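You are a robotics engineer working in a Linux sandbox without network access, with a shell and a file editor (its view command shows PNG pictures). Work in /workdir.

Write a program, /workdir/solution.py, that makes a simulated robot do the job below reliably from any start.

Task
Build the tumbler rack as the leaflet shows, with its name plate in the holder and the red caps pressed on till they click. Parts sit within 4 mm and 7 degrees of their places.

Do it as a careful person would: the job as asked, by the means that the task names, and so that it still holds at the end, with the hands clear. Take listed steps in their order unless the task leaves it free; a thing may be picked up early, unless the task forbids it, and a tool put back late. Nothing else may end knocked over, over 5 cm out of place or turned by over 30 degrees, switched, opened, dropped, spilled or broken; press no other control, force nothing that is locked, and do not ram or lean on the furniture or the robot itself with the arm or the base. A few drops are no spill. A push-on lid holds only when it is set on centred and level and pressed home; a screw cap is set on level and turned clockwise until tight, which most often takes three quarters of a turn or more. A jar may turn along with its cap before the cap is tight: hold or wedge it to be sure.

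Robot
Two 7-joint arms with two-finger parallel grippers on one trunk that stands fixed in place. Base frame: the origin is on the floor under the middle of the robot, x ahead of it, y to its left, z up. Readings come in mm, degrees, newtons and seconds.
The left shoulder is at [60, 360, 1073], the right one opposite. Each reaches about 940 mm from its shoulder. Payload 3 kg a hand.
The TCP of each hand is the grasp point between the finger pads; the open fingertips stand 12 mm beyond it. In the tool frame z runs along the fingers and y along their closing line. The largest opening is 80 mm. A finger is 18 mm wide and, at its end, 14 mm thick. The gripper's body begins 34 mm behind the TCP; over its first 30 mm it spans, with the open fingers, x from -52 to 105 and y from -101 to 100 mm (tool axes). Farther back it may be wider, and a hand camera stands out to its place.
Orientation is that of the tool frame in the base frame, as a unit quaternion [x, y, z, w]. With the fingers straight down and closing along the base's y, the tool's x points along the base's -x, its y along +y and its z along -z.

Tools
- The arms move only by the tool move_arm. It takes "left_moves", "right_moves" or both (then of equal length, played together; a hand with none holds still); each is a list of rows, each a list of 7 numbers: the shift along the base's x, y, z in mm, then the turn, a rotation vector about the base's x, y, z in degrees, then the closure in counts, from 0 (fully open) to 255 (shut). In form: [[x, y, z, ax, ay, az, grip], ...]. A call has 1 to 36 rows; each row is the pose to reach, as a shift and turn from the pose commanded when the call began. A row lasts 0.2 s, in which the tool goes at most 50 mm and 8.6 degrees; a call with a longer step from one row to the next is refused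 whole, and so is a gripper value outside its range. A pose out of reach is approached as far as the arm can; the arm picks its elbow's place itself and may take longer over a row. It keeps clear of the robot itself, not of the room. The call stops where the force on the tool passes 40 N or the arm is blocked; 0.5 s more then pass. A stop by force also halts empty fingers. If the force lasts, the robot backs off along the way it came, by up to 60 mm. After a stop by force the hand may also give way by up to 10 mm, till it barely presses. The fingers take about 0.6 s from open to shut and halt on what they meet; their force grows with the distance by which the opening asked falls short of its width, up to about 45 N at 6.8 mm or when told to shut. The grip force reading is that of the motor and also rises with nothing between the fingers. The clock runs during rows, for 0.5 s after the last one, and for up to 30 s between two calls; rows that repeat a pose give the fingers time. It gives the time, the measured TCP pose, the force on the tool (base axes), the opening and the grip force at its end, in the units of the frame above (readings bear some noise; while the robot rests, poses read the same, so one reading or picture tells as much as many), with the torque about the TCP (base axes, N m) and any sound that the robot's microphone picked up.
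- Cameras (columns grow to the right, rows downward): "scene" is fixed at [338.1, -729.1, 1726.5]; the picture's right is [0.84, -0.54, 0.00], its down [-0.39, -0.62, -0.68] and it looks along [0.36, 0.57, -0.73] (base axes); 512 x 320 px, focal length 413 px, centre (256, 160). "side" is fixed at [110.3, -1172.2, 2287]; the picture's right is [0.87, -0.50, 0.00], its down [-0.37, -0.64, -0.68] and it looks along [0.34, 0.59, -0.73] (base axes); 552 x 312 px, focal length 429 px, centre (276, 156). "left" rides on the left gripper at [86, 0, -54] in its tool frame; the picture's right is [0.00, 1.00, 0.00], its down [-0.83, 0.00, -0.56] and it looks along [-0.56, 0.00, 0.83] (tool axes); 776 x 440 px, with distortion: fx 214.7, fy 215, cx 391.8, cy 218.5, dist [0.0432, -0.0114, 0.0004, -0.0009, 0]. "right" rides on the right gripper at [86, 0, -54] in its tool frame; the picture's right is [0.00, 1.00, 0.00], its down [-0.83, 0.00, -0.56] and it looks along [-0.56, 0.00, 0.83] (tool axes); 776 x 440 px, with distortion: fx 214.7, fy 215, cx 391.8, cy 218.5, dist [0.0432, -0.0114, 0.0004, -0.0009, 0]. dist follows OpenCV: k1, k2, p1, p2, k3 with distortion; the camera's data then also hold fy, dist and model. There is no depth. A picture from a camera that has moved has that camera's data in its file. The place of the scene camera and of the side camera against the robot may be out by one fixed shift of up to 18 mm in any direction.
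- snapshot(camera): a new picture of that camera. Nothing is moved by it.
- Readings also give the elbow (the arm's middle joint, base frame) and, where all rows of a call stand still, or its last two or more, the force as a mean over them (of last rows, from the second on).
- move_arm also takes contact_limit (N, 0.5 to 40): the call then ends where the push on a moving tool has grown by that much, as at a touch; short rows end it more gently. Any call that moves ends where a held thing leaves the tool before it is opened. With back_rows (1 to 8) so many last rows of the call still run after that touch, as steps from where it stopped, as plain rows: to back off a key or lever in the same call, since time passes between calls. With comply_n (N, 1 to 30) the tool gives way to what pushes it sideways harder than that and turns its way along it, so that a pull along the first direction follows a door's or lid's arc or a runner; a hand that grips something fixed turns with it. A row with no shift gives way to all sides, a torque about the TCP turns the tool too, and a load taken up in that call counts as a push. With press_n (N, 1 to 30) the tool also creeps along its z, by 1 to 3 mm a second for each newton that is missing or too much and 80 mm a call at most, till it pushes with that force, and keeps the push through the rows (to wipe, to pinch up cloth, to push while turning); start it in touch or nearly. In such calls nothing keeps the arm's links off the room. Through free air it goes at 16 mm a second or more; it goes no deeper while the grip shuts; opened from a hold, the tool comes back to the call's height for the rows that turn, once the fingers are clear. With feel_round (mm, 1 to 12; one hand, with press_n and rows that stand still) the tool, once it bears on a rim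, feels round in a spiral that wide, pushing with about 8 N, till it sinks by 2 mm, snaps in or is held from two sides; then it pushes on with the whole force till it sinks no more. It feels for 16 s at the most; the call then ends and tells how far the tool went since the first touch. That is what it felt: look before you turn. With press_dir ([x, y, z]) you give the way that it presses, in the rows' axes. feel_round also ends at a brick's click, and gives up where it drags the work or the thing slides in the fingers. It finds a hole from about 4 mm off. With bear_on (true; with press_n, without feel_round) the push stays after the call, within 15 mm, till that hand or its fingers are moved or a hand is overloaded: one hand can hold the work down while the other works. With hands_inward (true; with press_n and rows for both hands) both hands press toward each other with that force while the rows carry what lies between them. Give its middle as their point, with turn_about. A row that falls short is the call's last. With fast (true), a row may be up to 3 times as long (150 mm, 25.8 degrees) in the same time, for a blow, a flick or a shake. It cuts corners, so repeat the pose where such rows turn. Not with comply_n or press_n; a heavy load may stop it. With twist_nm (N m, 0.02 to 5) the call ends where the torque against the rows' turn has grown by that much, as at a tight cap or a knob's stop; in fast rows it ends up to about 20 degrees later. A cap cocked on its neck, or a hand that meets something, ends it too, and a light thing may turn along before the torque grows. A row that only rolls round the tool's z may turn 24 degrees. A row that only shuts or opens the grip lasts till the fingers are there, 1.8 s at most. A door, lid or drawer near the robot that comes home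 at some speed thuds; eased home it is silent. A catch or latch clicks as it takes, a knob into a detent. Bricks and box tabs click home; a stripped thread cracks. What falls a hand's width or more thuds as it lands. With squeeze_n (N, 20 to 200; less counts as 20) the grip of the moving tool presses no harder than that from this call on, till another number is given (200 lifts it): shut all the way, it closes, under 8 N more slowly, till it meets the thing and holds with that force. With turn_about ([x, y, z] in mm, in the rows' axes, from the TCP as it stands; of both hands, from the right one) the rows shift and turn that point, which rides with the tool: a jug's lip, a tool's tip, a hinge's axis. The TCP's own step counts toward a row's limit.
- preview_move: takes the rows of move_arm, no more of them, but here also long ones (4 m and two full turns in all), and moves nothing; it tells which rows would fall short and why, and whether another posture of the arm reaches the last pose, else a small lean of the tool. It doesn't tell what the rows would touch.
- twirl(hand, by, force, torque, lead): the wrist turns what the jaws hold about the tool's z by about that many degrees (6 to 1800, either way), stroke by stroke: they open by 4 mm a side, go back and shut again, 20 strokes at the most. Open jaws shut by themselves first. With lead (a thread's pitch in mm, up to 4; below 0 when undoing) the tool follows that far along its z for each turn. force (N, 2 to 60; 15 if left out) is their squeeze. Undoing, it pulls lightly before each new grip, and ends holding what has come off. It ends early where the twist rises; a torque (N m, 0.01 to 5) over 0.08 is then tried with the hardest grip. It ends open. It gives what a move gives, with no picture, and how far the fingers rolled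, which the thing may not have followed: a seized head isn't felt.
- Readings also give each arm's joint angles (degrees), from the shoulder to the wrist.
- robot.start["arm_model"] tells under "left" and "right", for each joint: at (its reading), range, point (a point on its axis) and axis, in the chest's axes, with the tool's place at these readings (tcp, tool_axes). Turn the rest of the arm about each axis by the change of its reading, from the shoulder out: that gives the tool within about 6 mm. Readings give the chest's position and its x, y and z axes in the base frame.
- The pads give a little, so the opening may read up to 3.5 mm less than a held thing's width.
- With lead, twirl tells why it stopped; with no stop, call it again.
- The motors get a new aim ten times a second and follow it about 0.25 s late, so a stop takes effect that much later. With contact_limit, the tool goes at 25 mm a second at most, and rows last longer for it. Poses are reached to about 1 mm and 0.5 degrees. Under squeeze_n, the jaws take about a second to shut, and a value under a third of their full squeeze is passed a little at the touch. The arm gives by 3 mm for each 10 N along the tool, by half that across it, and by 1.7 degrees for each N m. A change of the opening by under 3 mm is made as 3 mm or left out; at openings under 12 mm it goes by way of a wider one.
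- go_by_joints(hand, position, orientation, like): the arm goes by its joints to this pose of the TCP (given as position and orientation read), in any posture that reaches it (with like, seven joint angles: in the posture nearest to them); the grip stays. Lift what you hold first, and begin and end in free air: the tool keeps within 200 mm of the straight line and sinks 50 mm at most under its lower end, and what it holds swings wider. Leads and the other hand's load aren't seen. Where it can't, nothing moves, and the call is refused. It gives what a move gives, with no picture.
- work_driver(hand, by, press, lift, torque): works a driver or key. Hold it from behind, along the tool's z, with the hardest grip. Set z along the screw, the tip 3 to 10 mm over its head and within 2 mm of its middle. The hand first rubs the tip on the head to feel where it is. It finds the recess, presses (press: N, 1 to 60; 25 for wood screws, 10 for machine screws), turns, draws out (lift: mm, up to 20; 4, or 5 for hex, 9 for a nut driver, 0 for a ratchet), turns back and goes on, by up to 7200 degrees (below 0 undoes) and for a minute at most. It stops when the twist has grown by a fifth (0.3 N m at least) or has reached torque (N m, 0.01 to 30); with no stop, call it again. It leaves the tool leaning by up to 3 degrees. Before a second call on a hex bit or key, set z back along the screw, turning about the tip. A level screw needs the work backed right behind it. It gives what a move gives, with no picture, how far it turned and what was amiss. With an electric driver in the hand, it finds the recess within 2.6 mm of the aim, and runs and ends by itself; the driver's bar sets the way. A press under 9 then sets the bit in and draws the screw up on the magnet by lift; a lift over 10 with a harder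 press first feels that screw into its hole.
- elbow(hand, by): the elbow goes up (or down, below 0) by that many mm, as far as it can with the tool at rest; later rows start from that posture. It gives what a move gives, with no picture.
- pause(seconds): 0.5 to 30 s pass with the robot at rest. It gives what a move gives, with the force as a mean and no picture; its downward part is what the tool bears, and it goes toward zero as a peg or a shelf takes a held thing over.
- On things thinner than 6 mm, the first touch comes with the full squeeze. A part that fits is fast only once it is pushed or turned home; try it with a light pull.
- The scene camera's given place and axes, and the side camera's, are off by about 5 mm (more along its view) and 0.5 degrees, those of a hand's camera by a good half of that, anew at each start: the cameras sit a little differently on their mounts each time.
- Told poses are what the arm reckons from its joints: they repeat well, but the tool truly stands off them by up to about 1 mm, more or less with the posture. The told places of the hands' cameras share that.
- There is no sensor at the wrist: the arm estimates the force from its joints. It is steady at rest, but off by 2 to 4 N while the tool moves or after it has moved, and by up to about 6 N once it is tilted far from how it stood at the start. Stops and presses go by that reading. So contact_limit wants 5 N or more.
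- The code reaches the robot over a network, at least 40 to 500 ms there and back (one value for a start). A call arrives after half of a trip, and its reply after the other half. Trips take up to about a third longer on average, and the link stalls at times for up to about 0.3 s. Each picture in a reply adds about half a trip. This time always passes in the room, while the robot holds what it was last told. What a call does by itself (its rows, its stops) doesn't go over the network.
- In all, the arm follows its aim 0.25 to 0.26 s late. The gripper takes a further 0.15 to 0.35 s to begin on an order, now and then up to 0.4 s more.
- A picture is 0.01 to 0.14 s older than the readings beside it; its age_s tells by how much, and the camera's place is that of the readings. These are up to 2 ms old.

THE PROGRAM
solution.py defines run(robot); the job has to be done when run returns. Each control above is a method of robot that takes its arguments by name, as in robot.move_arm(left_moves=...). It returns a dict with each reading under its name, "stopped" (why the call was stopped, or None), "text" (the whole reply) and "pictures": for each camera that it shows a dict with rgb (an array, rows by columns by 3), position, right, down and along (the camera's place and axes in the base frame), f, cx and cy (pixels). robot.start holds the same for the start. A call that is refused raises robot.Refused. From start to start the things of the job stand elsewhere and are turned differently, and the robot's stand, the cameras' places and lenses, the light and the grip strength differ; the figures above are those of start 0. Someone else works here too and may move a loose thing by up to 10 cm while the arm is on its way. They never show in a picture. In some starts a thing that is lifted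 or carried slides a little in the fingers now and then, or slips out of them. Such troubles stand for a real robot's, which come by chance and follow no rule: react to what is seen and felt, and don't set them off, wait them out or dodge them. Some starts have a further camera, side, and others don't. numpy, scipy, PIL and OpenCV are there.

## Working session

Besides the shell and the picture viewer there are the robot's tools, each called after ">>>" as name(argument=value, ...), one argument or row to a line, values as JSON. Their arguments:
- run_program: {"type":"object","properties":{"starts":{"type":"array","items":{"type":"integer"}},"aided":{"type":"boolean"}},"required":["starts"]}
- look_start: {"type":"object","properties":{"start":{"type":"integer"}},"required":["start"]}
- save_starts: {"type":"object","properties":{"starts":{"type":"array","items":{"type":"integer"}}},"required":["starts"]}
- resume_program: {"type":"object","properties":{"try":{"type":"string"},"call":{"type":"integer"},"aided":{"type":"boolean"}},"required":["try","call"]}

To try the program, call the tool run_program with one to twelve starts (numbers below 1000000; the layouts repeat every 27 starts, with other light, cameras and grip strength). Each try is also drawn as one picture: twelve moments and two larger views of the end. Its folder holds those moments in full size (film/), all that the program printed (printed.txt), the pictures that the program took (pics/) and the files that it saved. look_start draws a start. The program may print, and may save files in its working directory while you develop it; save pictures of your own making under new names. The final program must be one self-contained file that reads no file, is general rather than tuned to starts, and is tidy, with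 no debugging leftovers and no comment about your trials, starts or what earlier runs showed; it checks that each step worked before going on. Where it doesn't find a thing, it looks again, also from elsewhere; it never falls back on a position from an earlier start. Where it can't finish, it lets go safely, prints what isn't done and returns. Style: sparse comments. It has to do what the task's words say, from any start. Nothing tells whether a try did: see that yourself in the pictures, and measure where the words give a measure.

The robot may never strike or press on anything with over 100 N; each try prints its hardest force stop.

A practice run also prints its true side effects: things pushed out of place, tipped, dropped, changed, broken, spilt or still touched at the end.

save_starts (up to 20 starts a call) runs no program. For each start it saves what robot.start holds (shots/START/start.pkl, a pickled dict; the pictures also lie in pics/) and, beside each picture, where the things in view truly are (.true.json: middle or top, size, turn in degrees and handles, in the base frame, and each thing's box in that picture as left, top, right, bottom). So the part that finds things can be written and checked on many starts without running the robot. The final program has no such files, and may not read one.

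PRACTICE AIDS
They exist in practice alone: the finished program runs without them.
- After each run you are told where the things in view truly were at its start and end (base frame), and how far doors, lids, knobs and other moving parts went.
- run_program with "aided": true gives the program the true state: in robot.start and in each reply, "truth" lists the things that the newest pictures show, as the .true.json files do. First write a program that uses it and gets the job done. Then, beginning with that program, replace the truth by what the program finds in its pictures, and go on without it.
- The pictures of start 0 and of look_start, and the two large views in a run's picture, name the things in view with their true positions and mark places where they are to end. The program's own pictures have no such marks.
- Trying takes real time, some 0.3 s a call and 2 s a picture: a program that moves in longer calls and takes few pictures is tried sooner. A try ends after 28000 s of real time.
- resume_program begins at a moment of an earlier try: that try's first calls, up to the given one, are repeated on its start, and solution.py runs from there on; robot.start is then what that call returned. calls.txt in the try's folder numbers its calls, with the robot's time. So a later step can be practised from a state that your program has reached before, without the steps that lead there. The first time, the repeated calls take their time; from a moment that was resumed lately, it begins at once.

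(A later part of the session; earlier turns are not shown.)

```bash
cd /workdir && cat src/30_view.py src/40_find.py
```

```text
# ---------------------------------------------------------------- pictures

COLOURS = {"tan": (40, 22, 0.13, 0.62), "red": (2, 13, 0.3, 1), "green": (135, 35, 0.25, 1),
           "yellow": (47, 14, 0.5, 1), "blue": (220, 25, 0.3, 1)}  # hue, its spread, least and most saturation
MOUNT = shift(86, 0, -54) @ turn(Y * -34.16) @ turn(Z * 90)


def finger_boxes(gap):
    half = gap / 2
    return join(box(-w, w, s * half, s * (half + thick), z0, z1) for s in (-1, 1)
                for w, thick, z0, z1 in ((9, 12, 0, 12.3), (9, 14, -8, 0), (10, 17, -13, -8), (10.5, 26.5, -36, -13)))


@functools.cache
def hand_boxes(gap):
    return join([finger_boxes(gap), box(-18, 18, -102, 102, -52, -34), box(-26, 26, -104, 104, -126, -52),
                 box(-53, -26, -20, 20, -88, -46.5), box(26, 80, -10, 10, -98, -66),
                 placed(MOUNT, box(-22, 22, -13, 13, -25, -2)), box(-46, 46, -46, 46, -260, -100)])


class View:
    def __init__(self, picture, camera, screens=NO_BOXES):
        self.picture, self.camera, self.screens = picture, camera, screens
        self.rgb = cv2.GaussianBlur(np.asarray(picture["rgb"], np.float32), (0, 0), 0.6)

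    def hsv(self):
        high, low = self.rgb.max(-1), self.rgb.min(-1)
        grey = self.rgb[(high < 235) & (high > 70) & (high - low < 0.2 * high)]
        cast = np.median(grey / grey.mean(-1, keepdims=True), 0) if len(grey) else 1
        return cv2.cvtColor(np.float32(self.rgb / cast / 255), cv2.COLOR_RGB2HSV).transpose(2, 0, 1)

    def mask(self, colour):
        hue, saturation, value = self.hsv
        if colour == "ink":
            paper = cv2.morphologyEx(value, cv2.MORPH_CLOSE, np.ones((9, 9)))
            return (cv2.blur(value, (3, 3)) < 0.87 * paper) & (paper > 0.25) & (cv2.blur(saturation, (7, 7)) < 0.18)
        middle, spread, least, most = COLOURS[colour]
        return (abs(wrap(hue - middle)) < spread) & (saturation > least) & (saturation <= most) & (value > 0.06)

    def rays(self):
        """Unit rays in the camera's frame, one for each block of 2 x 2 pixels."""
        picture = self.picture
        lens = np.array([[picture["f"], 0, picture["cx"]], [0, picture["fy"], picture["cy"]], [0, 0, 1.0]])
        pixels = np.mgrid[1:self.rgb.shape[0]:2, 1:self.rgb.shape[1]:2][::-1].reshape(2, -1).T.astype(float)
        flat = cv2.undistortPoints(pixels[:, None].copy(), lens, np.array(picture["dist"]))[:, 0]
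        return unit(np.c_[flat, np.ones(len(flat))])

    def distances(self, boxes):
        """Per pixel, the distance to the nearest of the boxes."""
        rows, columns = self.rgb.shape[:2]
        free = free_sight(self.eye, self.rays @ self.camera[:3, :3].T, boxes).reshape(rows // 2, -1)
        return cv2.resize(free, (columns, rows), interpolation=cv2.INTER_NEAREST)

    @property
    def eye(self):
        return self.camera[:3, 3]

    def project(self, points):
        """Pixels of the points, and which of them lie in the picture."""
        local = (points - self.eye) @ self.camera[:3, :3]
        depth = np.maximum(local[..., 2], 1e-3)
        x, y = np.clip(local[..., 0] / depth, -3, 3), np.clip(local[..., 1] / depth, -3, 3)
        k1, k2, p1, p2, k3 = self.picture["dist"]
        r2 = x * x + y * y
        bulge = 1 + r2 * (k1 + r2 * (k2 + r2 * k3))
        u = self.picture["f"] * (x * bulge + 2 * p1 * x * y + p2 * (r2 + 2 * x * x))
        v = self.picture["fy"] * (y * bulge + p1 * (r2 + 2 * y * y) + 2 * p2 * x * y)
        u, v = u + self.picture["cx"] - 0.5, v + self.picture["cy"] - 0.5
        rows, columns = self.rgb.shape[:2]
        return np.stack([u, v], -1), (depth > 10) & (r2 < 3.6) & (u > 4) & (u < columns - 5) & (v > 4) & (v < rows - 5)

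    def sees(self, points, screens=NO_BOXES):
        pixels, clear = self.project(points)
        clear[clear] = ~hidden(points[clear], self.eye, join([self.screens, screens]))
        return pixels, clear


def sample(image, pixels):
    flat = pixels.reshape(-1, 2).astype(np.float32)
    padded = np.resize(flat, (-(-max(len(flat), 1) // 512), 512, 2))
    values = cv2.remap(image, padded, None, cv2.INTER_LINEAR, borderMode=cv2.BORDER_REPLICATE)
    return values.reshape(-1, *image.shape[2:])[:len(flat)].reshape(*pixels.shape[:-1], *image.shape[2:])


def visible_edges(view, shape, pose, screens):
    edges = placed_edges(pose, shape.edges)
    sight = unit(view.eye - edges[:, :3])
    first, second = (sight * edges[:, 6:9]).sum(1), (sight * edges[:, 9:12]).sum(1)
    index = np.nonzero((np.maximum(first, second) > 0.05) & view.project(edges[:, :3])[1]
                       & (np.abs((sight * edges[:, 3:6]).sum(1)) < 0.97))[0]
    lifted = edges[index, :3] + 0.5 * (edges[index, 6:9] + edges[index, 9:12])
    return index[~hidden(lifted, view.eye, join([view.screens, screens, placed(pose, shape.boxes)]))]


class Trace:
    """The picture's edges that lie near the edges of a shape."""

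    def __init__(self, view, shape, pose, index, reach):
        edges = placed_edges(pose, shape.edges[index])
        self.view, self.index, self.points = view, index, shape.edges[index, :3]
        self.pixels = view.project(edges[:, :3])[0]
        along = unit(view.project(edges[:, :3] + 0.2 * edges[:, 3:6])[0] - self.pixels)
        self.normals = np.c_[-along[:, 1], along[:, 0]]
        inward = view.project(edges[:, :3] - 0.2 * edges[:, 9:12])[0] - self.pixels
        self.normals *= np.where((inward * self.normals).sum(1) < 0, -1, 1)[:, None]
        offsets = np.arange(-2 * reach - 2, 2 * reach + 3) / 2
        profile = sample(view.rgb, self.pixels[:, None] + offsets[:, None] * self.normals[:, None])
        change = profile[:, 2:] - profile[:, :-2]
        slope = np.where(edges[:, 12:] != 0, edges[:, 12:] * change.mean(-1), norm(change) / 3 ** 0.5)
        before, here, after = slope[:, :-2], slope[:, 1:-1], slope[:, 2:]
        peak = (here > before) & (here >= after) & (here > 3) & (here > 0.25 * here.max(1, keepdims=True, initial=0))
        self.found = np.where(peak, offsets[2:-2] + 0.25 * (after - before) / np.maximum(2 * here - before - after, 1e-6), 1e3)
        self.strength = np.clip(here / 10, 0, 1)

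    def misses(self, pose):
        """Per sample: how far the nearest edge lies from it in pixels, and how plain that edge is."""
        now = ((self.view.project(apply(pose, self.points))[0] - self.pixels) * self.normals).sum(1)
        best = np.abs(self.found - now[:, None]).argmin(1)
        rows = np.arange(len(best))
        return self.found[rows, best] - now, self.strength[rows, best]

    def slopes(self, pose, pivot):
        points = apply(pose, self.points)
        pixels = self.view.project(points[:, None] + np.vstack([np.zeros(3), 0.1 * np.eye(3)]))[0]
        by_shift = ((pixels[:, 1:] - pixels[:, :1]) * self.normals[:, None]).sum(-1) / 0.1
        return np.hstack([by_shift, np.radians(np.cross(points - pivot, by_shift))])


class Fit:
    """Fits a shape's edges to pictures; slack is the doubt on the guess along and about the frame's axes."""

    def __init__(self, shape, guess, views, slack, screens=NO_BOXES, reaches=(5, 3, 2), frame=None, play=0.3):
        frame = shift(*guess[:3, 3]) if frame is None else frame
        axes = np.kron(np.eye(2), frame[:3, :3])
        prior = np.diag(1 / np.r_[slack, np.full(3 * len(views), play)] ** 2)
        state, pose, normal = np.zeros(len(prior)), guess, prior
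        for reach in reaches:
            traces = [Trace(v, shape, pose, visible_edges(v, shape, pose, screens), reach) for v in views]
            for width in (0.7 * reach, 0.5 * reach, 0.35 * reach, 0.25 * reach):
                normal, pull = prior.copy(), -prior @ state
                for k, trace in enumerate(traces):
                    own = np.r_[0:6, 6 + 3 * k:9 + 3 * k]
                    seen = moved(pose, state[own[6:]])
                    miss, strength = trace.misses(seen)
                    slopes = trace.slopes(seen, frame[:3, 3] + axes[:3, :3] @ state[:3])
                    slopes = np.hstack([slopes @ axes, slopes[:, :3]])
                    weight = strength / (1 + (miss / width) ** 2) ** 2 / max(width, 1.0) ** 2
                    normal[np.ix_(own, own)] += slopes.T @ (slopes * weight[:, None])
                    pull[own] += slopes.T @ (weight * miss)
                state += np.linalg.solve(normal, pull)
                pose = moved(frame, axes @ state[:6]) @ inv(frame) @ guess
        self.pose, self.traces, self.state = pose, traces, state
        self.doubt = np.sqrt(np.diag(np.linalg.inv(normal))[:6])
        hits = [trace.misses(moved(pose, state[6 + 3 * k:9 + 3 * k])) for k, trace in enumerate(traces)]
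        hits = [np.minimum(1, 2 * strength) * np.exp(-(miss / 0.9) ** 2) for miss, strength in hits]
        self.scores = [h.sum() / max(len(h), 12) for h in hits]
        self.count = sum(len(h) for h in hits)
        self.score = sum(h.sum() for h in hits) / max(self.count, 20)


# ---------------------------------------------------------------- finding things

def lattice(low, high, step):
    return np.stack(np.meshgrid(*[np.arange(a, b + 0.01, step) for a, b in zip(low, high)], indexing="ij"), -1)


def best_fit(fits):
    return max(fits, key=lambda fit: fit.score)


def polished(shape, fit_from, guesses, ways=range(6)):
    """The best fit from the guesses, jolted along and about the shape's axes while that betters it."""
    half = shape.high - shape.middle
    jolts = np.diag(np.r_[5, 5, 5, np.degrees(5 / np.maximum(np.roll(half, 1), np.roll(half, 2)))])[list(ways)]
    best = best_fit(map(fit_from, guesses))
    for _ in range(5):
        middle = best.pose @ shift(*shape.middle)
        new = best_fit(fit_from(middle @ moved(np.eye(4), jolt) @ shift(*-shape.middle)) for jolt in [*jolts, *-jolts])
        if new.score < best.score + 0.005:
            break
        best = new
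    return best


def match_pattern(views, measure, height, pattern, radius, yaws, across):
    """Poses on the table, best first, at which pattern(x, y) matches a measure of the pictures at a height."""
    points = lattice((440, across[0], TABLE + height), (1020, across[1], TABLE + height), 2.0)[:, :, 0]
    image = 0
    for view in views:
        pixels, clear = view.sees(points)
        image = image + measure(view, pixels) * clear
    local = lattice((-radius, -radius, 0), (radius, radius, 0), 2.0)[:, :, 0]
    found = []
    for yaw in yaws:
        x, y, _ = apply(turn(Z * -yaw), local).transpose(2, 0, 1)
        match = cv2.filter2D(np.float32(image), -1, np.float32(pattern(x, y)), borderType=cv2.BORDER_CONSTANT)
        peaks = np.argwhere(match == ndimage.maximum_filter(match, 7))
        for at in map(tuple, peaks[np.argsort(-match[tuple(peaks.T)])[:6]]):
            found.append((match[at], upright(*points[at][:2], TABLE, yaw)))
    return [pose for _, pose in sorted(found, key=lambda f: -f[0])]


def contrast(view, pixels):
    light = np.log(sample(view.rgb, pixels).mean(-1) + 15)
    return np.clip(light - cv2.GaussianBlur(light, (0, 0), 5), -0.25, 0.25)


def whiteness(view, pixels):
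    """From -1 for dark grey to 1 for the table's white; 0 for colours."""
    saturation, value = (sample(channel, pixels) for channel in view.hsv[1:])
    return np.clip(6 * (value / np.percentile(view.hsv[2], 92) - 0.72), -1, 1) * (saturation < 0.17)


def find_floor(view, shape=FLOOR, yaw=0.0):
    """Seeks the floor's grid all over one picture; its turn is found within 45 degrees of yaw."""
    def bars(x, y):
        waves = np.maximum(np.cos(x * 2 * np.pi / GRID), np.cos(y * 2 * np.pi / GRID))
        return (waves - 0.4) * (np.maximum(abs(x), abs(y)) < 108)

    def best_of(guesses):
        return best_fit(Fit(shape, guess, [view], (5, 5, 4, 0.5, 0.5, 2), reaches=(3, 2, 2)) for guess in guesses)

    best = best_of(match_pattern([view], contrast, FLOOR_TOP, bars, 156, yaw + np.arange(-45, 45, 1.5), (-340, 340))[:6])
    for _ in range(3):
        best = best_of([best.pose @ shift(i * GRID, j * GRID) for i in (0, -1, 1) for j in (0, -1, 1)])
    return best


def find_mat(views, across, screens):
    def dark_patch(x, y):
        out = np.maximum(abs(x) - MAT.high[0], abs(y) - MAT.high[1])
        return np.sign(out) * (abs(out) < 14)

    guess = match_pattern(views, whiteness, MAT_TOP, dark_patch, 220, np.arange(-16, 17), across)[0]
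    return polished(MAT, lambda pose: Fit(MAT, pose, views, (4, 4, 0.1, 0.01, 0.01, 2), screens, (4, 2)),
                    [guess @ shift(y=y) for y in (-12, -6, 0, 6, 12)], (0, 1, 5))


def find_table_corner(views, across):
    """The table's front right corner."""
    def corner(x, y):
        within = np.minimum(x, y)
        return np.sign(within) * (abs(within) < 20)

    return match_pattern(views, whiteness, 0, corner, 250, [0], across)[0][:2, 3]


def grid_seen(view, floor):
    """The pixels of the floor's grid, and those at which its holes do show."""
    holes = np.zeros(view.rgb.shape[:2], np.float32)
    for x, y in itertools.product(np.arange(-4.5, 5) * GRID, repeat=2):
        pixels, within = view.project(apply(floor, [(*at, FLOOR_TOP) for at in square(GRID / 2 - 3, x, y)]))
        if within.all():
            cv2.fillConvexPoly(holes, np.int32(pixels.round()), 1)

    def near(image):
        return cv2.GaussianBlur(image, (0, 0), 4)

    dark, light = near(holes) - holes, view.hsv[2] - near(view.hsv[2])
    grid = cv2.morphologyEx(holes, cv2.MORPH_CLOSE, np.ones((13, 13))) > 0
    return grid, grid & (near(dark * light) > 0.4 * np.sqrt(near(dark ** 2) * near(light ** 2)))


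def evidence(view, colour, floor, same, screens):
    """Per pixel: whether it speaks for or against a further thing of that colour, and up to what distance."""
    mask = view.mask(colour)
    image = np.where(mask, view.distances(grown(same, 1)) > 2000, -1.5)
    image[(view.rgb.min(-1) > 250) & ndimage.binary_closing(mask, iterations=5) & ~mask] = 0
    if colour == FLOOR.colour:
        grid, bare = grid_seen(view, floor)
        image[(view.distances(placed(floor, grown(FLOOR.boxes, 1))) < 2000) & ~grid] = 0
        image[bare] = -1
    return np.dstack([cv2.GaussianBlur(np.float32(image), (0, 0), 1.2), view.distances(join([view.screens, screens])) + 6])


def likely_poses(shape, views, images, space, level):
    """Lists of poses (standing, lying, leaning) in which the shape lies within its colour in all the pictures."""
    def votes(points, least=-2):
        total = 0
        for view, image in zip(views, images):
            pixels, within = view.project(points)
            vote, limit = np.moveaxis(sample(image, pixels), -1, 0)
            total = total + np.maximum(vote, least) * within * (norm(points - view.eye) < limit)
        return total

    def rate(poses):
        return votes(probes @ poses[:, :3, :3].transpose(0, 2, 1) + poses[:, None, :3, 3], -2 * (weights > 0)) @ weights

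    def scattered(points, rolls):
        poses = np.tile(np.eye(4), (len(rolls), 1, 1))
        poses[:, :3, :3] = Rotation.from_euler("xz", np.c_[rolls, random.uniform(0, 360, len(rolls))], True).as_matrix()
        poses[:, :3, 3] = random.choice(points[np.argsort(-votes(points))[:len(rolls) // 5]], len(rolls))
        return poses[np.argsort(-rate(poses))]

    def refined(pose, stiffness):
        up = pose[2, :3]
        for size in np.geomspace(max(4, radius / 10), 0.7, 14):
            tries = np.tile(pose, (120, 1, 1))
            spins = Rotation.from_rotvec(random.normal(0, size, (119, 3)) / arms)
            tries[1:, :3, :3] = pose[:3, :3] @ spins.as_matrix()
            tries[1:, :3, 3] += random.normal(0, size, (119, 3))
            rates = rate(tries) - stiffness * norm(tries[:, 2, :3] - up)
            pose = tries[rates.argmax()]
        return rates.max(), pose @ shift(*-centre)

    random = np.random.default_rng(0)
    centre, radius = (shape.skin.min(0) + shape.skin.max(0)) / 2, norm(shape.size) / 2
    probes, arms = np.vstack([shape.skin, shape.halo]) - centre, np.sqrt(radius ** 2 - shape.size ** 2 / 4)
    weights = np.array([sign / len(points) for sign, points in ((1, shape.skin), (-1, shape.halo)) for _ in points])
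    feet = space[space[:, 2] == TABLE]
    feet[:, 2] = level(feet)
    count = 20000 if shape in PANELS else 8000
    for points, rolls, stiffness in ((feet + Z * centre[2], np.zeros(count), 0.5),
                                     (feet + Z * (centre[1] + shape.high[1]), np.full(count, 90), 0.5),
                                     (space, random.uniform(0, 360, count), 0)):
        poses, found = scattered(points, rolls), []
        while len(poses) and len(found) < (4 if stiffness else 8):
            found.append(refined(poses[0], stiffness))
            poses = poses[norm(poses[:, :3, 3] - poses[0, :3, 3]) > 28]
        yield [pose for rating, pose in sorted(found, key=lambda f: -f[0]) if rating > 0.2]


def upmost_axis(pose):
    axes = np.vstack([pose[:3, :3].T, -pose[:3, :3].T])
    return axes[axes[:, 2].argmax()]


def rested(shape, pose, level):
    """The nearest pose in which the shape rests flat on what is under it."""
    up = upmost_axis(pose)
    flat = moved(pose @ shift(*shape.middle), np.r_[0, 0, 0, unit(np.cross(up, Z)) * np.degrees(np.arccos(min(up[2], 1)))])
    height = level(flat[:3, 3])
    flat = flat @ shift(*-shape.middle)
    return shift(z=height - apply(flat, corners(shape.boxes))[:, 2].min()) @ flat


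def either_end(shape, pose):
    ends = [pose] if shape in (CAP, PLATE) else [pose, pose @ shape.swung(X * 180, Z * (58 if shape is POST else 39))]
    return [end for end in ends if shape is not POST or tilt_of(end) < 165]


def variants(shape, pose, level):
    """Poses that the colour alone does not tell from this one."""
    if shape is CAP:
        level_pose = shift(*apply(pose, CAP.middle) - CAP.middle)
        return [pose] + [level_pose @ CAP.swung([*lean, 0]) for lean in [(0, 0), *circle(20, 6)]]
    if shape is PLATE:
        return [pose @ PLATE.swung(X * roll, PLATE.skin.mean(0)) for roll in range(0, 360, 12)]
    ends = either_end(shape, pose)
    if shape is POST:
        return [p @ turn(Z * yaw) for end in ends for p in (end, rested(shape, end, level)) for yaw in range(0, 80, 22)]
    return [end @ shift(x) for end in ends for x in (-14, -7, 0, 7, 14)]


def right_way_up(pose, views):
    """A cap's rims look the same either way up; the hole in its underside tells."""
    if tilt_of(pose) > 90:
        pose = pose @ CAP.swung(X * 180, Z * 6)
    points = [(x, y, 12) for x, y in [*circle(3, 8), *circle(10, 8)]]
    hole = 0.0
    for view in views:
        pixels, clear = view.sees(apply(pose, points))
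        light = sample(view.hsv[2], pixels)
        facing = max(0, unit(view.eye - pose[:3, 3]) @ pose[:3, 2]) ** 2 * clear.all()
        hole += facing * np.sign(0.85 * np.sort(light[8:])[1] - light[:8].min())
    return pose @ CAP.swung(X * 180, Z * 6) if hole > 0 else pose


def fit_loose(shape, guesses, views, screens, level):
    """Fits a loose part, as resting flat unless a leaning pose suits the pictures clearly better."""
    def fit_from(pose, slack=(3, 3, 3, 8, 8, 8)):
        return Fit(shape, pose, views, slack, screens, (4, 2), shift(*apply(pose, shape.middle)))

    flat = polished(shape, lambda pose: fit_from(rested(shape, pose, level), (4, 4, 1, 0.5, 0.5, 8)), guesses)
    leaning = polished(shape, fit_from, [*guesses, flat.pose]) if flat.score < 0.8 else flat
    return leaning if leaning.score > flat.score + 0.1 else flat


def clamped(shape, held, gap):
    """The nearest pose in the tool's frame that pads at this gap allow."""
    if abs(held[1, 2]) > 0.7:
        return held
    pinch = apply(inv(held), (0, 0, 0))
    across = held[1, :3].copy()
    across[2] = 0
    widths = (shape.high - shape.low)[:2]
    flat = np.argmax(abs(across))
    if shape is not CAP and abs(gap - widths[flat]) < 1.5:
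        across[1 - flat] = 0
    across = unit(across)
    spin = Rotation.align_vectors([Y], [held[:3, :3] @ across])[0].as_rotvec(degrees=True)
    return shift(y=pinch @ across) @ turn(spin) @ held


def fit_held(shape, held, tool, gap, views, screens, play=0.3):
    """Fits a part in the fingers, where it may have slid or swung."""
    def fit_from(pose):
        return Fit(shape, tool @ clamped(shape, inv(tool) @ pose, gap), views, (2, 0.7, 4, twist, 6, twist), screens,
                   frame=plumb, play=play)

    plumb = tool @ turn(Y * np.degrees(np.arctan2(tool[2, 0], tool[2, 2])))
    twist = 4 if shape is POST and gap > 29.5 or abs(held[1, 2]) > 0.7 else 0.8
    guesses = [raised(tool @ turn(Y * swing) @ held, -sag) for sag in range(0, 30, 7) for swing in (0, -12, 12)]
    still = fit_from(tool @ held)
    slid = polished(shape, fit_from, guesses, (0, 1, 2, 4) if shape in PANELS else range(6 if shape.period else 5))
    LOG('  still', still.score, 'slid', slid.score)  # DEV
    return still if (slid.score - still.score) * slid.count < 3 else slid


def coloured(shape, pose, views, screens):
    """The share of the shape's visible skin that shows its colour."""
    if shape.colour not in COLOURS:
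        return 0.5
    seen = [(view, *view.sees(apply(pose, shape.skin), screens)) for view in views]
    shown = np.concatenate([sample(np.float32(view.mask(shape.colour)), pixels)[clear] for view, pixels, clear in seen])
    return shown.sum() / max(len(shown), 1)


def is_there(shape, fit, views, screens):
    return fit.score > 0.38 and fit.score + coloured(shape, fit.pose, views, screens) > 1.1


def calibrate(sightings):
    """The cameras' mounts, the floor's pose and the misfit, from (hand, tool pose, floor as its camera saw it)."""
    def unpack(x):
        return {hand: moved(MOUNT, x[6 * k:6 * k + 6]) for k, hand in enumerate(HANDS)}, upright(*x[12:])

    def misses(x):
        mounts, floor = unpack(x)
        steps = [step_between(floor, tool @ mounts[hand] @ seen) / [0.8, 0.8, 0.8, 0.15, 0.15, 0.15]
                 for hand, tool, seen in sightings]
        return np.r_[np.ravel(steps), x[:12] / np.tile([3, 3, 3, 0.4, 0.4, 0.4], 2), (x[14] - TABLE) / 0.5]

    first = sightings[0][1] @ MOUNT @ sightings[0][2]
    result = least_squares(misses, np.r_[np.zeros(12), first[:3, 3], yaw_of(first)], loss="soft_l1", f_scale=2)
    LOG('calib', result.x, abs(result.fun[:6 * len(sightings)]).max())  # DEV
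    return *unpack(result.x), abs(result.fun[:6 * len(sightings)]).max()
```

```bash
cd /workdir && cat src/50_arms.py src/60_scene.py
```

```text
# ---------------------------------------------------------------- arms

SHOULDER = {hand: np.array([60.0, 360.0 * side, 1073.0]) for hand, side in SIDE.items()}
FULL_STRETCH = 719.3
OPEN = 80.0
GIVE = 0.66  # mm for each newton of a press


def wrist_of(hand, tool):
    axis = tool[:3, 2]
    behind = tool[:3, 3] - 207 * axis
    toward = SHOULDER[hand] - behind
    return behind + 88 * unit(toward - axis * (toward @ axis))


def spare_reach(hand, tool):
    return FULL_STRETCH - norm(wrist_of(hand, tool) - SHOULDER[hand])


def elbow_of(hand, wrist):
    span = SHOULDER[hand] - wrist
    return wrist + 0.55 * span + Z * np.sqrt(max(0.0, 393 ** 2 - (0.55 * norm(span)) ** 2))


def wrist_angles(hand, tool):
    """Estimates of the forearm's twist and of the tool's roll, each from the middle of its range."""
    forearm = unit(tool[:3, 3] - 207 * tool[:3, 2] + 90 * Z - elbow_of(hand, wrist_of(hand, tool)))
    toward, under = -forearm @ tool[:3, :3], unit(forearm * forearm[2] - Z)
    twist = np.arccos(np.clip(tool[:3, 2] @ under / max(norm(toward[:2]), 1e-6), -1, 1))
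    return np.degrees(twist), wrap(SIDE[hand] * np.degrees(np.arctan2(toward[1], toward[0])) + 45)


def arm_boxes(hand, tool):
    """Rough boxes round the wrist and the forearm."""
    wrist, behind = wrist_of(hand, tool), tool[:3, 3] - 207 * tool[:3, 2]
    boxes = []
    for a, b, half in ((behind, wrist, 46), (wrist, elbow_of(hand, wrist), 50)):
        along = unit(b - a)
        across = unit(np.cross(along, Z + 1e-3))
        boxes.append([(a + b) / 2, along, across, np.cross(along, across), [norm(b - a) / 2 + 35, half + 20, half]])
    return np.array(boxes)


def lean_and_heading(hand, tool):
    """Splits a tool's turn; the heading is counted the way round that the wrist can go."""
    lean = unit(np.cross(-Z, tool[:3, 2])) * np.degrees(np.arccos(np.clip(-tool[2, 2], -1, 1)))
    out = tool[:3, 3] - SHOULDER[hand]
    easy = np.degrees(np.arctan2(out[1], out[0])) - 45 * SIDE[hand]
    about = easy + SIDE[hand] * wrist_angles(hand, tool)[1]
    return np.r_[lean, about + wrap(yaw_of(turn(-lean) @ tool) + 180 - about)]


def way(hand, poses, stride=45.0, twist=8.0):
    """Evenly spaced poses along the legs between the given ones, without the first."""
    steps = []
    for a, b in zip(poses, poses[1:]):
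        start, end = (np.r_[pose[:3, 3], lean_and_heading(hand, pose)] for pose in (a, b))
        change = end - start
        count = int(max(norm(change[:3]) / stride, (norm(change[3:6]) + abs(change[6])) / twist)) + 1
        for k in range(1, count + 1):
            at = start + change * k / count
            steps.append(shift(*at[:3]) @ turn(at[3:6]) @ tool_at((0, 0, 0), at[6]))
    return steps


def halting(hand, poses, stride=45.0):
    """Like way, with a halt at each pose so that no corner is cut."""
    legs = [way(hand, leg, stride) for leg in zip(poses, poses[1:]) if not close_to(*leg, 0.5, 0.5)]
    return [pose for leg in legs for pose in leg + leg[-1:]]


class Arms:
    def __init__(self, robot):
        self.robot, self.reading = robot, robot.start
        self.aim = {hand: self.tool(hand) for hand in HANDS}
        self.opening = {hand: OPEN for hand in HANDS}
        self.clicked = False
        self.sunk = dict.fromkeys(HANDS, 0.0)  # how far a press has left the robot's aim below the tool

    def tool(self, hand):
        pose = shift(*self.reading[hand + "_position"])
        pose[:3, :3] = Rotation.from_quat(self.reading[hand + "_orientation"]).as_matrix()
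        return pose

    def gap(self, hand):
        return self.reading[hand + "_finger_gap"]

    def force(self, hand):
        return np.array(self.reading[hand + "_force"])

    def boxes(self, hand):
        return join([placed(self.tool(hand), hand_boxes(self.gap(hand))), arm_boxes(hand, self.tool(hand))])

    def rows(self, hand, poses):
        counts = int(round(255 * (1 - self.opening[hand] / OPEN)))
        rows, spin = [], np.zeros(3)
        for pose in poses:
            step = step_between(self.aim[hand], pose)
            spin = min(step[3:], step[3:] - 360 * unit(step[3:]), key=lambda same, last=spin: norm(same - last))
            rows.append([*map(float, step[:3]), *map(float, spin), counts])
        return rows

    def call(self, control, **arguments):
        try:
            self.reading = getattr(self.robot, control)(**arguments)
        except self.robot.Refused as refusal:
            raise Setback(f"a move was refused ({refusal})") from refusal
        self.clicked |= bool(re.search("heard:.*(snap|click)", self.reading["text"]))

    def play(self, poses, **options):
        """Runs the poses given for each hand; returns why it stopped early, or None."""
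        length = max(len(p) for p in poses.values())
        poses = {hand: p + p[-1:] * (length - len(p)) for hand, p in poses.items()}
        size = 36 if all(close_to(self.aim[hand], pose, np.inf, 160) for hand, p in poses.items() for pose in p) else 20
        for first in range(0, length, size):
            batch = {hand: p[first:first + size] for hand, p in poses.items()}
            self.call("move_arm", **{hand + "_moves": self.rows(hand, p) for hand, p in batch.items()}, **options)
            stopped = self.reading["stopped"]
            LOG.move(self, batch, options)  # DEV
            for hand, p in batch.items():
                lag = step_between(p[-1], self.tool(hand))
                lost = stopped or norm(lag[:3]) > 2.5 or norm(lag[3:]) > 1.2
                self.aim[hand] = moved(p[-1], lag * (1.0 if lost else 0.3))
                self.sunk[hand] += GIVE * options.get("press_n", 0)
            if stopped:
                return stopped
        return None

    def move(self, hand, *poses, stride=45.0, **options):
        return self.play({hand: way(hand, [self.aim[hand], *poses], stride)}, **options)

    def move_exactly(self, hand, *poses, **options):
        """Moves on from where the tool is read to be, which takes out its standing lag."""
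        self.aim[hand] = self.tool(hand)
        return self.move(hand, *poses, **options)

    def withdraw(self, hand, step):
        sunk, self.sunk[hand] = self.sunk[hand], 0.0
        return self.move_exactly(hand, moved(self.tool(hand), step + sunk * Z), stride=45 if sunk else 20)

    def move_both(self, poses):
        return self.play({hand: way(hand, [self.aim[hand], *p]) for hand, p in poses.items()})

    def nudge(self, hand, step, **options):
        return self.move(hand, moved(self.aim[hand], np.asarray(step, float)), **options)

    def grip(self, hand, opening):
        self.opening[hand] = float(np.clip(opening, 0, OPEN))
        self.play({hand: [self.aim[hand]]})

    def unwind(self, hand):
        """Brings a twisted arm back to its easy posture; the tool ends where it is."""
        if abs(np.array(self.reading[hand + "_joint angles"])[[2, 4]]).max() > 55:
            with contextlib.suppress(Setback):
                self.call("go_by_joints", hand=hand, position=self.reading[hand + "_position"],
                          orientation=self.reading[hand + "_orientation"], like=[0, -5, 0, 135, 0, 50, 0])
            self.aim[hand] = self.tool(hand)
            LOG('  unwound', hand, self.reading[hand + "_joint angles"])  # DEV

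    def can_follow(self, hand, poses):
        steps = way(hand, [self.aim[hand], *poses], 250, 40)
        try:
            text = self.robot.preview_move(**{hand + "_moves": self.rows(hand, steps)})["text"]
        except self.robot.Refused as refusal:
            LOG('  refused', refusal)  # DEV
            return False
        if "short" in text: LOG('  preview', len(steps), text[:600])  # DEV
        return "short" not in text


# ---------------------------------------------------------------- what is where

class Part:
    def __init__(self, shape, pose):
        self.shape, self.pose = shape, pose

    @property
    def boxes(self):
        return placed(self.pose, self.shape.boxes)

    @property
    def middle(self):
        return apply(self.pose, self.shape.middle)


class Seat(Part):
    """A part's place in the floor's frame; depth is the way from its first touch to home."""

    def __init__(self, shape, depth, x, y, z, yaw=0.0):
        super().__init__(shape, upright(x, y, z, yaw))
        self.depth, self.filled, self.tries = depth, False, 0

    def misfit(self, pose):
        return norm(apply(pose, self.shape.middle) - self.middle) + np.radians(tilt_of(pose)) * self.shape.high[0] / 2

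    def holds(self, pose):
        """Whether a part so posed is at least partly in this seat."""
        off = pose[:3, 3] - self.pose[:3, 3]
        return norm(off[:2]) < 8 and -4 < off[2] < self.depth and tilt_of(pose) < 20


def rack_seats():
    foot = FLOOR_TOP - TENON
    return ([Seat(PLATE, TENON, -142, 0, foot, 90)]
            + [Seat(POST, TENON, x, y, foot) for x, y in square(POST_PITCH)]
            + [Seat(WALL, 80, x, y, FLOOR_TOP, 90 * bool(x)) for x, y in fourfold([(POST_PITCH, 0)])]
            + [Seat(LOWER, 79, x, 0, FLOOR_TOP, 90) for x in (-NOTCH, NOTCH)]
            + [Seat(UPPER, 79, 0, y, FLOOR_TOP) for y in (-NOTCH, NOTCH)]
            + [Seat(CAP, PEG_TOP - POST_TOP, x, y, foot + POST_TOP) for x, y in square(POST_PITCH)])


# What stands on the mats, in a mat's frame, and the furniture, from the table's front right corner.
PANEL_SLOTS = [shift(0, 31 * (k - 3.5), MAT_TOP) for k in range(8)]
PLATE_SLOT = upright(-90, 0, MAT_TOP, 90)
COMBS = join(box(x - 9, x + 9, -117, 117, 0, 28) for x in (-74, 74))
NESTS = join([box(77, 103, y - 13, y + 13, 0, 26.5) for y in (-93, -31, 31, 93)] + [box(-98, -82, -26, 26, 0, 22)])
TABLE_TOP = box(0, 800, 0, 1250, -60, 0)
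LAUNDRY = box(290, 590, -330, -25, 0, 150)
FURNITURE = join([box(275, 600, -200, 23, 0, 86), box(330, 560, -200, -60, 0, 180), box(30, 520, 1010, 1250, 0, 50),
                  placed(shift(x=412) @ turn(Y * 30), box(0, 10, 280, 800, 0, 330))])


class Scene:
    def __init__(self, arms):
        self.arms = arms
        self.mounts = dict.fromkeys(HANDS, MOUNT)
        self.seats, self.loose, self.mats = rack_seats(), [], {}
        self.floor = self.corner = None

    @property
    def ground(self):
        return join([placed(self.corner, TABLE_TOP)] + [placed(mat, MAT.boxes) for mat in self.mats.values()])

    @property
    def fixtures(self):
        return join(map(placed, (self.mats["left"], self.mats["right"], self.corner), (COMBS, NESTS, FURNITURE)))

    def look(self, hand):
        picture = self.arms.robot.snapshot(camera=hand)["pictures"][hand]
        tool = self.arms.tool(hand)
        fingers = placed(tool, grown(hand_boxes(self.arms.gap(hand) + 4)[:10], 2))
        view = View(picture, tool @ self.mounts[hand], join([fingers, self.arms.boxes(OTHER[hand])]))
        view.hand, view.tool = hand, tool
        LOG.view(view, self)  # DEV
        return view

    def level(self, points):
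        def over(pose, shape):
            return (abs(apply(inv(pose), points)[..., :2]) < shape.high[:2]).all(-1)

        return TABLE + np.maximum(FLOOR_TOP * over(self.floor, FLOOR), sum(MAT_TOP * over(m, MAT) for m in self.mats.values()))

    def rack(self):
        """The floor with the parts that sit on it."""
        parts = [seat for seat in self.seats if seat.filled]
        return Shape("rack", "tan", [FLOOR.edges, HOLDER.edges] + [placed_edges(p.pose, p.shape.edges) for p in parts],
                     [FLOOR.boxes] + [p.boxes for p in parts])

    def rack_boxes(self):
        return placed(self.floor, join([FLOOR.boxes] + [seat.boxes for seat in self.seats if seat.filled]))

    def work_place(self):
        """Where the floor is best built on: squared up, as near as it is borne, and between the mats."""
        pose = upright(0, 0, self.floor[2, 3], 90 * round(yaw_of(self.floor) / 90))
        outline = apply(pose, corners(FLOOR.boxes))
        right = apply(self.mats["right"], corners(MAT.boxes))[:, 1].max() - outline[:, 1].min() + 14
        left = apply(self.mats["left"], corners(MAT.boxes))[:, 1].min() - outline[:, 1].max() - 14
        x = self.corner[0, 3] + 12 - min(apply(pose, seat.middle)[0] for seat in self.seats)
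        return shift(x, np.clip(0, right, left) if right < left else (right + left) / 2) @ pose

    def parts(self, without=None):
        seated = [Part(s.shape, self.floor @ s.pose) for s in self.seats if s.filled and s is not without]
        return [Part(FLOOR, self.floor)] + seated + [part for part in self.loose if part is not without]

    def screens(self, without=None):
        return join([self.fixtures] + [part.boxes for part in self.parts(without)])

    def obstacles(self):
        return NO_BOXES if self.corner is None else join([self.ground, self.screens()])

    def open_seats(self, shape):
        return [seat for seat in self.seats if seat.shape is shape and not seat.filled]

    def at_hand(self, shape):
        return [part for part in self.loose if part.shape is shape]

    def missing(self, shape):
        return len(self.open_seats(shape)) - len(self.at_hand(shape))

    def map_table(self, views):
        """Finds the floor, the mats and the table's corner, and sets the cameras right by the floor."""
        fits = [(view, find_floor(view)) for view in views]
        fits = [(view, fit.pose) for view, fit in fits if fit.score > 0.68 and fit.count > 300]
        if any(sum(view.hand == hand for view, _ in fits) < 2 for hand in HANDS):
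            raise Setback("the rack floor is not found")
        fits = [(view, pose @ turn(Z * 90 * round(wrap(yaw_of(fits[0][1]) - yaw_of(pose)) / 90))) for view, pose in fits]
        sides = [turn(Z * yaw) for yaw in (0, 90, 180, 270)]
        scores = [sum(Fit(HOLDER, pose @ side, [view], (0.5, 0.5, 0.5, 0.1, 0.1, 0.1), reaches=(2,)).score ** 2
                      for view, pose in fits) for side in sides]
        LOG('holder', np.array(scores))  # DEV
        side = sides[int(np.argmax(scores))]
        self.mounts, self.floor, misfit = calibrate([(v.hand, v.tool, inv(v.camera) @ pose @ side) for v, pose in fits])
        if misfit > 6 or max(scores) < 1.3 * sorted(scores)[-2]:
            raise Setback("the pictures of the rack floor do not agree")
        for view in views:
            view.camera = view.tool @ self.mounts[view.hand]
        for hand, side in SIDE.items():
            fit = find_mat(views, sorted((0, 640 * side)), placed(self.floor, FLOOR.boxes))
            LOG('mat', fit.pose, fit.score)  # DEV
            if fit.score < 0.3:
                raise Setback(f"the {hand} mat is not found")
            self.mats[hand] = fit.pose
        self.corner = shift(*find_table_corner(views, self.mats["right"][1, 3] - [400, 140]), TABLE)

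    def follow_mats(self, views):
        """Notes where a mat now lies if it has been pushed."""
        screens = join(part.boxes for part in self.parts())
        for hand, mat in self.mats.items():
            known = Fit(MAT, mat, views, (1, 1, 0.1, 0.01, 0.01, 0.3), screens, (2,))
            found = find_mat(views, mat[1, 3] + [-260, 260], screens)
            LOG('  mat', hand, known.score, known.count, found.score, step_between(mat, found.pose))  # DEV
            if min(known.count, found.count) > 150 and found.score > known.score + 0.1 and close_to(found.pose, mat, 120, 20):
                self.mats[hand] = found.pose

    def has_room(self, shape, pose, slack):
        return clearance(placed(pose, shape.boxes), join([self.ground] + [part.boxes for part in self.parts()])) > -slack

    def accept(self, shape, fit, views, least=0.5):
        """Notes a fitted part as loose or as sitting in a seat, if the fit is to be believed."""
        part = Part(shape, right_way_up(fit.pose, views) if shape is CAP else fit.pose)
        seats = [seat for seat in self.open_seats(shape) if seat.holds(inv(self.floor) @ part.pose)]
        good = (fit.score > least and fit.count > 30 and is_there(shape, fit, views, self.screens())
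                and bool(seats or self.has_room(shape, fit.pose, 4)))
        LOG('  found' if good else '  not', shape.name, part.pose, fit.score, fit.count, coloured(shape, fit.pose, views, self.screens()), len(seats))  # DEV
        if good and seats and shape is not CAP and seats[0].misfit(inv(self.floor) @ part.pose) < 3:
            seats[0].filled = True
        elif good:
            self.loose.append(part)
        return good

    def find_in_stands(self, views):
        views = {hand: sorted(views, key=lambda view: norm(view.eye - mat[:3, 3]))[:3] for hand, mat in self.mats.items()}
        slots = [self.mats["left"] @ slot for slot in PANEL_SLOTS]
        for slot in slots:
            others = join(placed(other, WALL.boxes) for other in slots if other is not slot)
            shape = max(PANELS, key=lambda s: coloured(s, slot, views["left"], others))
            if self.missing(shape) > 0 and self.has_room(shape, slot, 1):
                fit = polished(shape, lambda pose: Fit(shape, pose, views["left"], (4, 3, 1, 1, 0.5, 2), others, (3, 2)),
                               [slot], (0, 1))
                self.accept(shape, fit, views["left"], 0.38)
        if self.missing(PLATE) > 0:
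            guesses = [self.mats["right"] @ PLATE_SLOT @ shift(y=y) for y in (-3, 0, 3)]
            self.accept(PLATE, fit_loose(PLATE, guesses, views["right"], self.screens(), self.level), views["right"])

    def find_scattered(self, shape, views, around, radius):
        space = apply(self.corner, lattice((0, 0, 0), (470, 1120, 130), 5.0).reshape(-1, 3))
        space = space[norm(space[:, :2] - around[:2]) < radius]
        space = space[~inside(space, grown(placed(self.corner, FURNITURE), [8, 8, 50]))]
        while self.missing(shape) > 0:
            alike = {PLATE: self.fixtures, CAP: placed(self.corner, LAUNDRY)}.get(shape, NO_BOXES)
            same = join([alike] + [part.boxes for part in self.parts() if part.shape is shape])
            screens = self.screens()
            images = [evidence(view, shape.colour, self.floor, same, screens) for view in views]
            poses = [pose for group in likely_poses(shape, views, images, space, self.level)
                     for pose in [p for p in group if self.has_room(shape, p, 10 + shape.size[2] / 2)
                                  and coloured(shape, p, views, screens) > 0.4][:2]]
            fits = [best_fit(Fit(shape, guess, views, (4, 4, 4, 4, 4, 8), screens, (4, 2))
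                             for guess in variants(shape, pose, self.level)) for pose in poses]
            fits = sorted((fit for fit in fits if fit.count > 30 and self.has_room(shape, fit.pose, 8)), key=lambda fit: -fit.score)
            finals = (best_fit(fit_loose(shape, [end], views, screens, self.level) for end in either_end(shape, fit.pose))
                      for fit in fits[:3])
            if not any(self.accept(shape, fit, views) for fit in finals):
                return

    def forget_absent(self, views):
        for part in list(self.loose):
            screens = self.screens(part)
            seen = sum(view.sees(apply(part.pose, part.shape.skin), screens)[1].mean() for view in views)
            if seen > 0.5 and coloured(part.shape, part.pose, views, screens) < 0.25:
                LOG('  forget', part.shape.name, part.pose)  # DEV
                self.loose.remove(part)

    def register(self, view, point, screens=NO_BOXES):
        """The floor's pose as this picture has it, most exact near the point."""
        rack = self.rack()
        screens = join([screens] + [part.boxes for part in self.loose])

        def fit_from(pose):
            return Fit(rack, pose, [view], (3, 3, 1.5, 0.2, 0.2, 1), screens, frame=shift(*point))

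        fit = fit_from(self.floor)
        if fit.count < 25:
            LOG('  register blind')  # DEV
            return self.floor
        enough = 0.62
        if fit.score < enough:
            enough = np.clip(1.55 * np.median([fit_from(shift(*off) @ self.floor).score for off in circle(14, 5)]), 0.42, enough)
            fit = best_fit([fit] + [fit_from(shift(*off) @ self.floor) for off in circle(2, 4)])
        if fit.score < enough:
            found = find_floor(view, rack, yaw_of(self.floor)).pose
            fit = polished(rack, fit_from, [fit.pose, upright(*found[:2, 3], TABLE, yaw_of(found))], (0, 1, 5))
            enough = max(enough, 0.52)
        LOG('  register', view.hand, fit.score, enough, fit.count, step_between(self.floor, fit.pose))  # DEV
        if fit.score < enough:
            raise Setback("the rack is not seen")
        at = apply(inv(fit.pose), point)
        self.floor = upright(*point[:2], TABLE, yaw_of(fit.pose)) @ shift(*-at[:2])
        return fit.pose

    def align(self, view, point, screens=NO_BOXES):
        """Sets a picture's camera right by the rack."""
        seen = self.register(view, point, screens)
        view.camera = self.floor @ inv(seen) @ view.camera
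        return view

    def confirm(self, view, part):
        """Measures a loose part anew, or forgets it if it is no longer there."""
        screens = self.screens(part)
        lean = 0.7 if norm(step_between(part.pose, rested(part.shape, part.pose, self.level))) < 4 else 2

        def fit_from(pose):
            return Fit(part.shape, pose, [view], (2.5, 2.5, 1, lean, lean, 4), screens, frame=shift(*part.middle))

        fit = best_fit(fit_from(shift(*off) @ part.pose) for off in [(0, 0), *circle(3, 4)])
        LOG('  confirm', part.shape.name, fit.score, fit.count, coloured(part.shape, fit.pose, [view], screens), step_between(part.pose, fit.pose))  # DEV
        if not is_there(part.shape, fit, [view], screens):
            self.loose.remove(part)
            raise Setback(f"the {part.shape.name} is no longer where it was")
        part.pose = fit.pose

    def inspect(self, views, seat):
        """The part as it sits at a seat, and by how much it is out of place; None if there is none."""
        def fit_from(pose, slack=(1, 1, 3, 2, 2, 2)):
            return Fit(shape, pose, views, slack, screens, (4, 2), pose)

        shape, screens, home = seat.shape, self.screens(seat), self.floor @ seat.pose
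        seated = best_fit(fit_from(home @ shift(y=y), (1, 1, 0.5, 1, 0.4, 1)) for y in (0, -1, 1))
        fit = polished(shape, fit_from, [raised(home, z) for z in np.arange(0, seat.depth + 5, 5)], (2, 3, 4))
        LOG('  seated', seated.score, 'free', fit.score, step_between(home, fit.pose))  # DEV
        fit = seated if seated.score > fit.score - 0.12 else fit
        off = step_between(home @ shift(*shape.middle), fit.pose @ shift(*shape.middle))  # DEV
        LOG('  inspect', shape.name, fit.score, fit.count, coloured(shape, fit.pose, views, screens), off)  # DEV
        if is_there(shape, fit, views, screens):
            return Part(shape, fit.pose), seat.misfit(inv(self.floor) @ fit.pose)
        return None, np.inf
```

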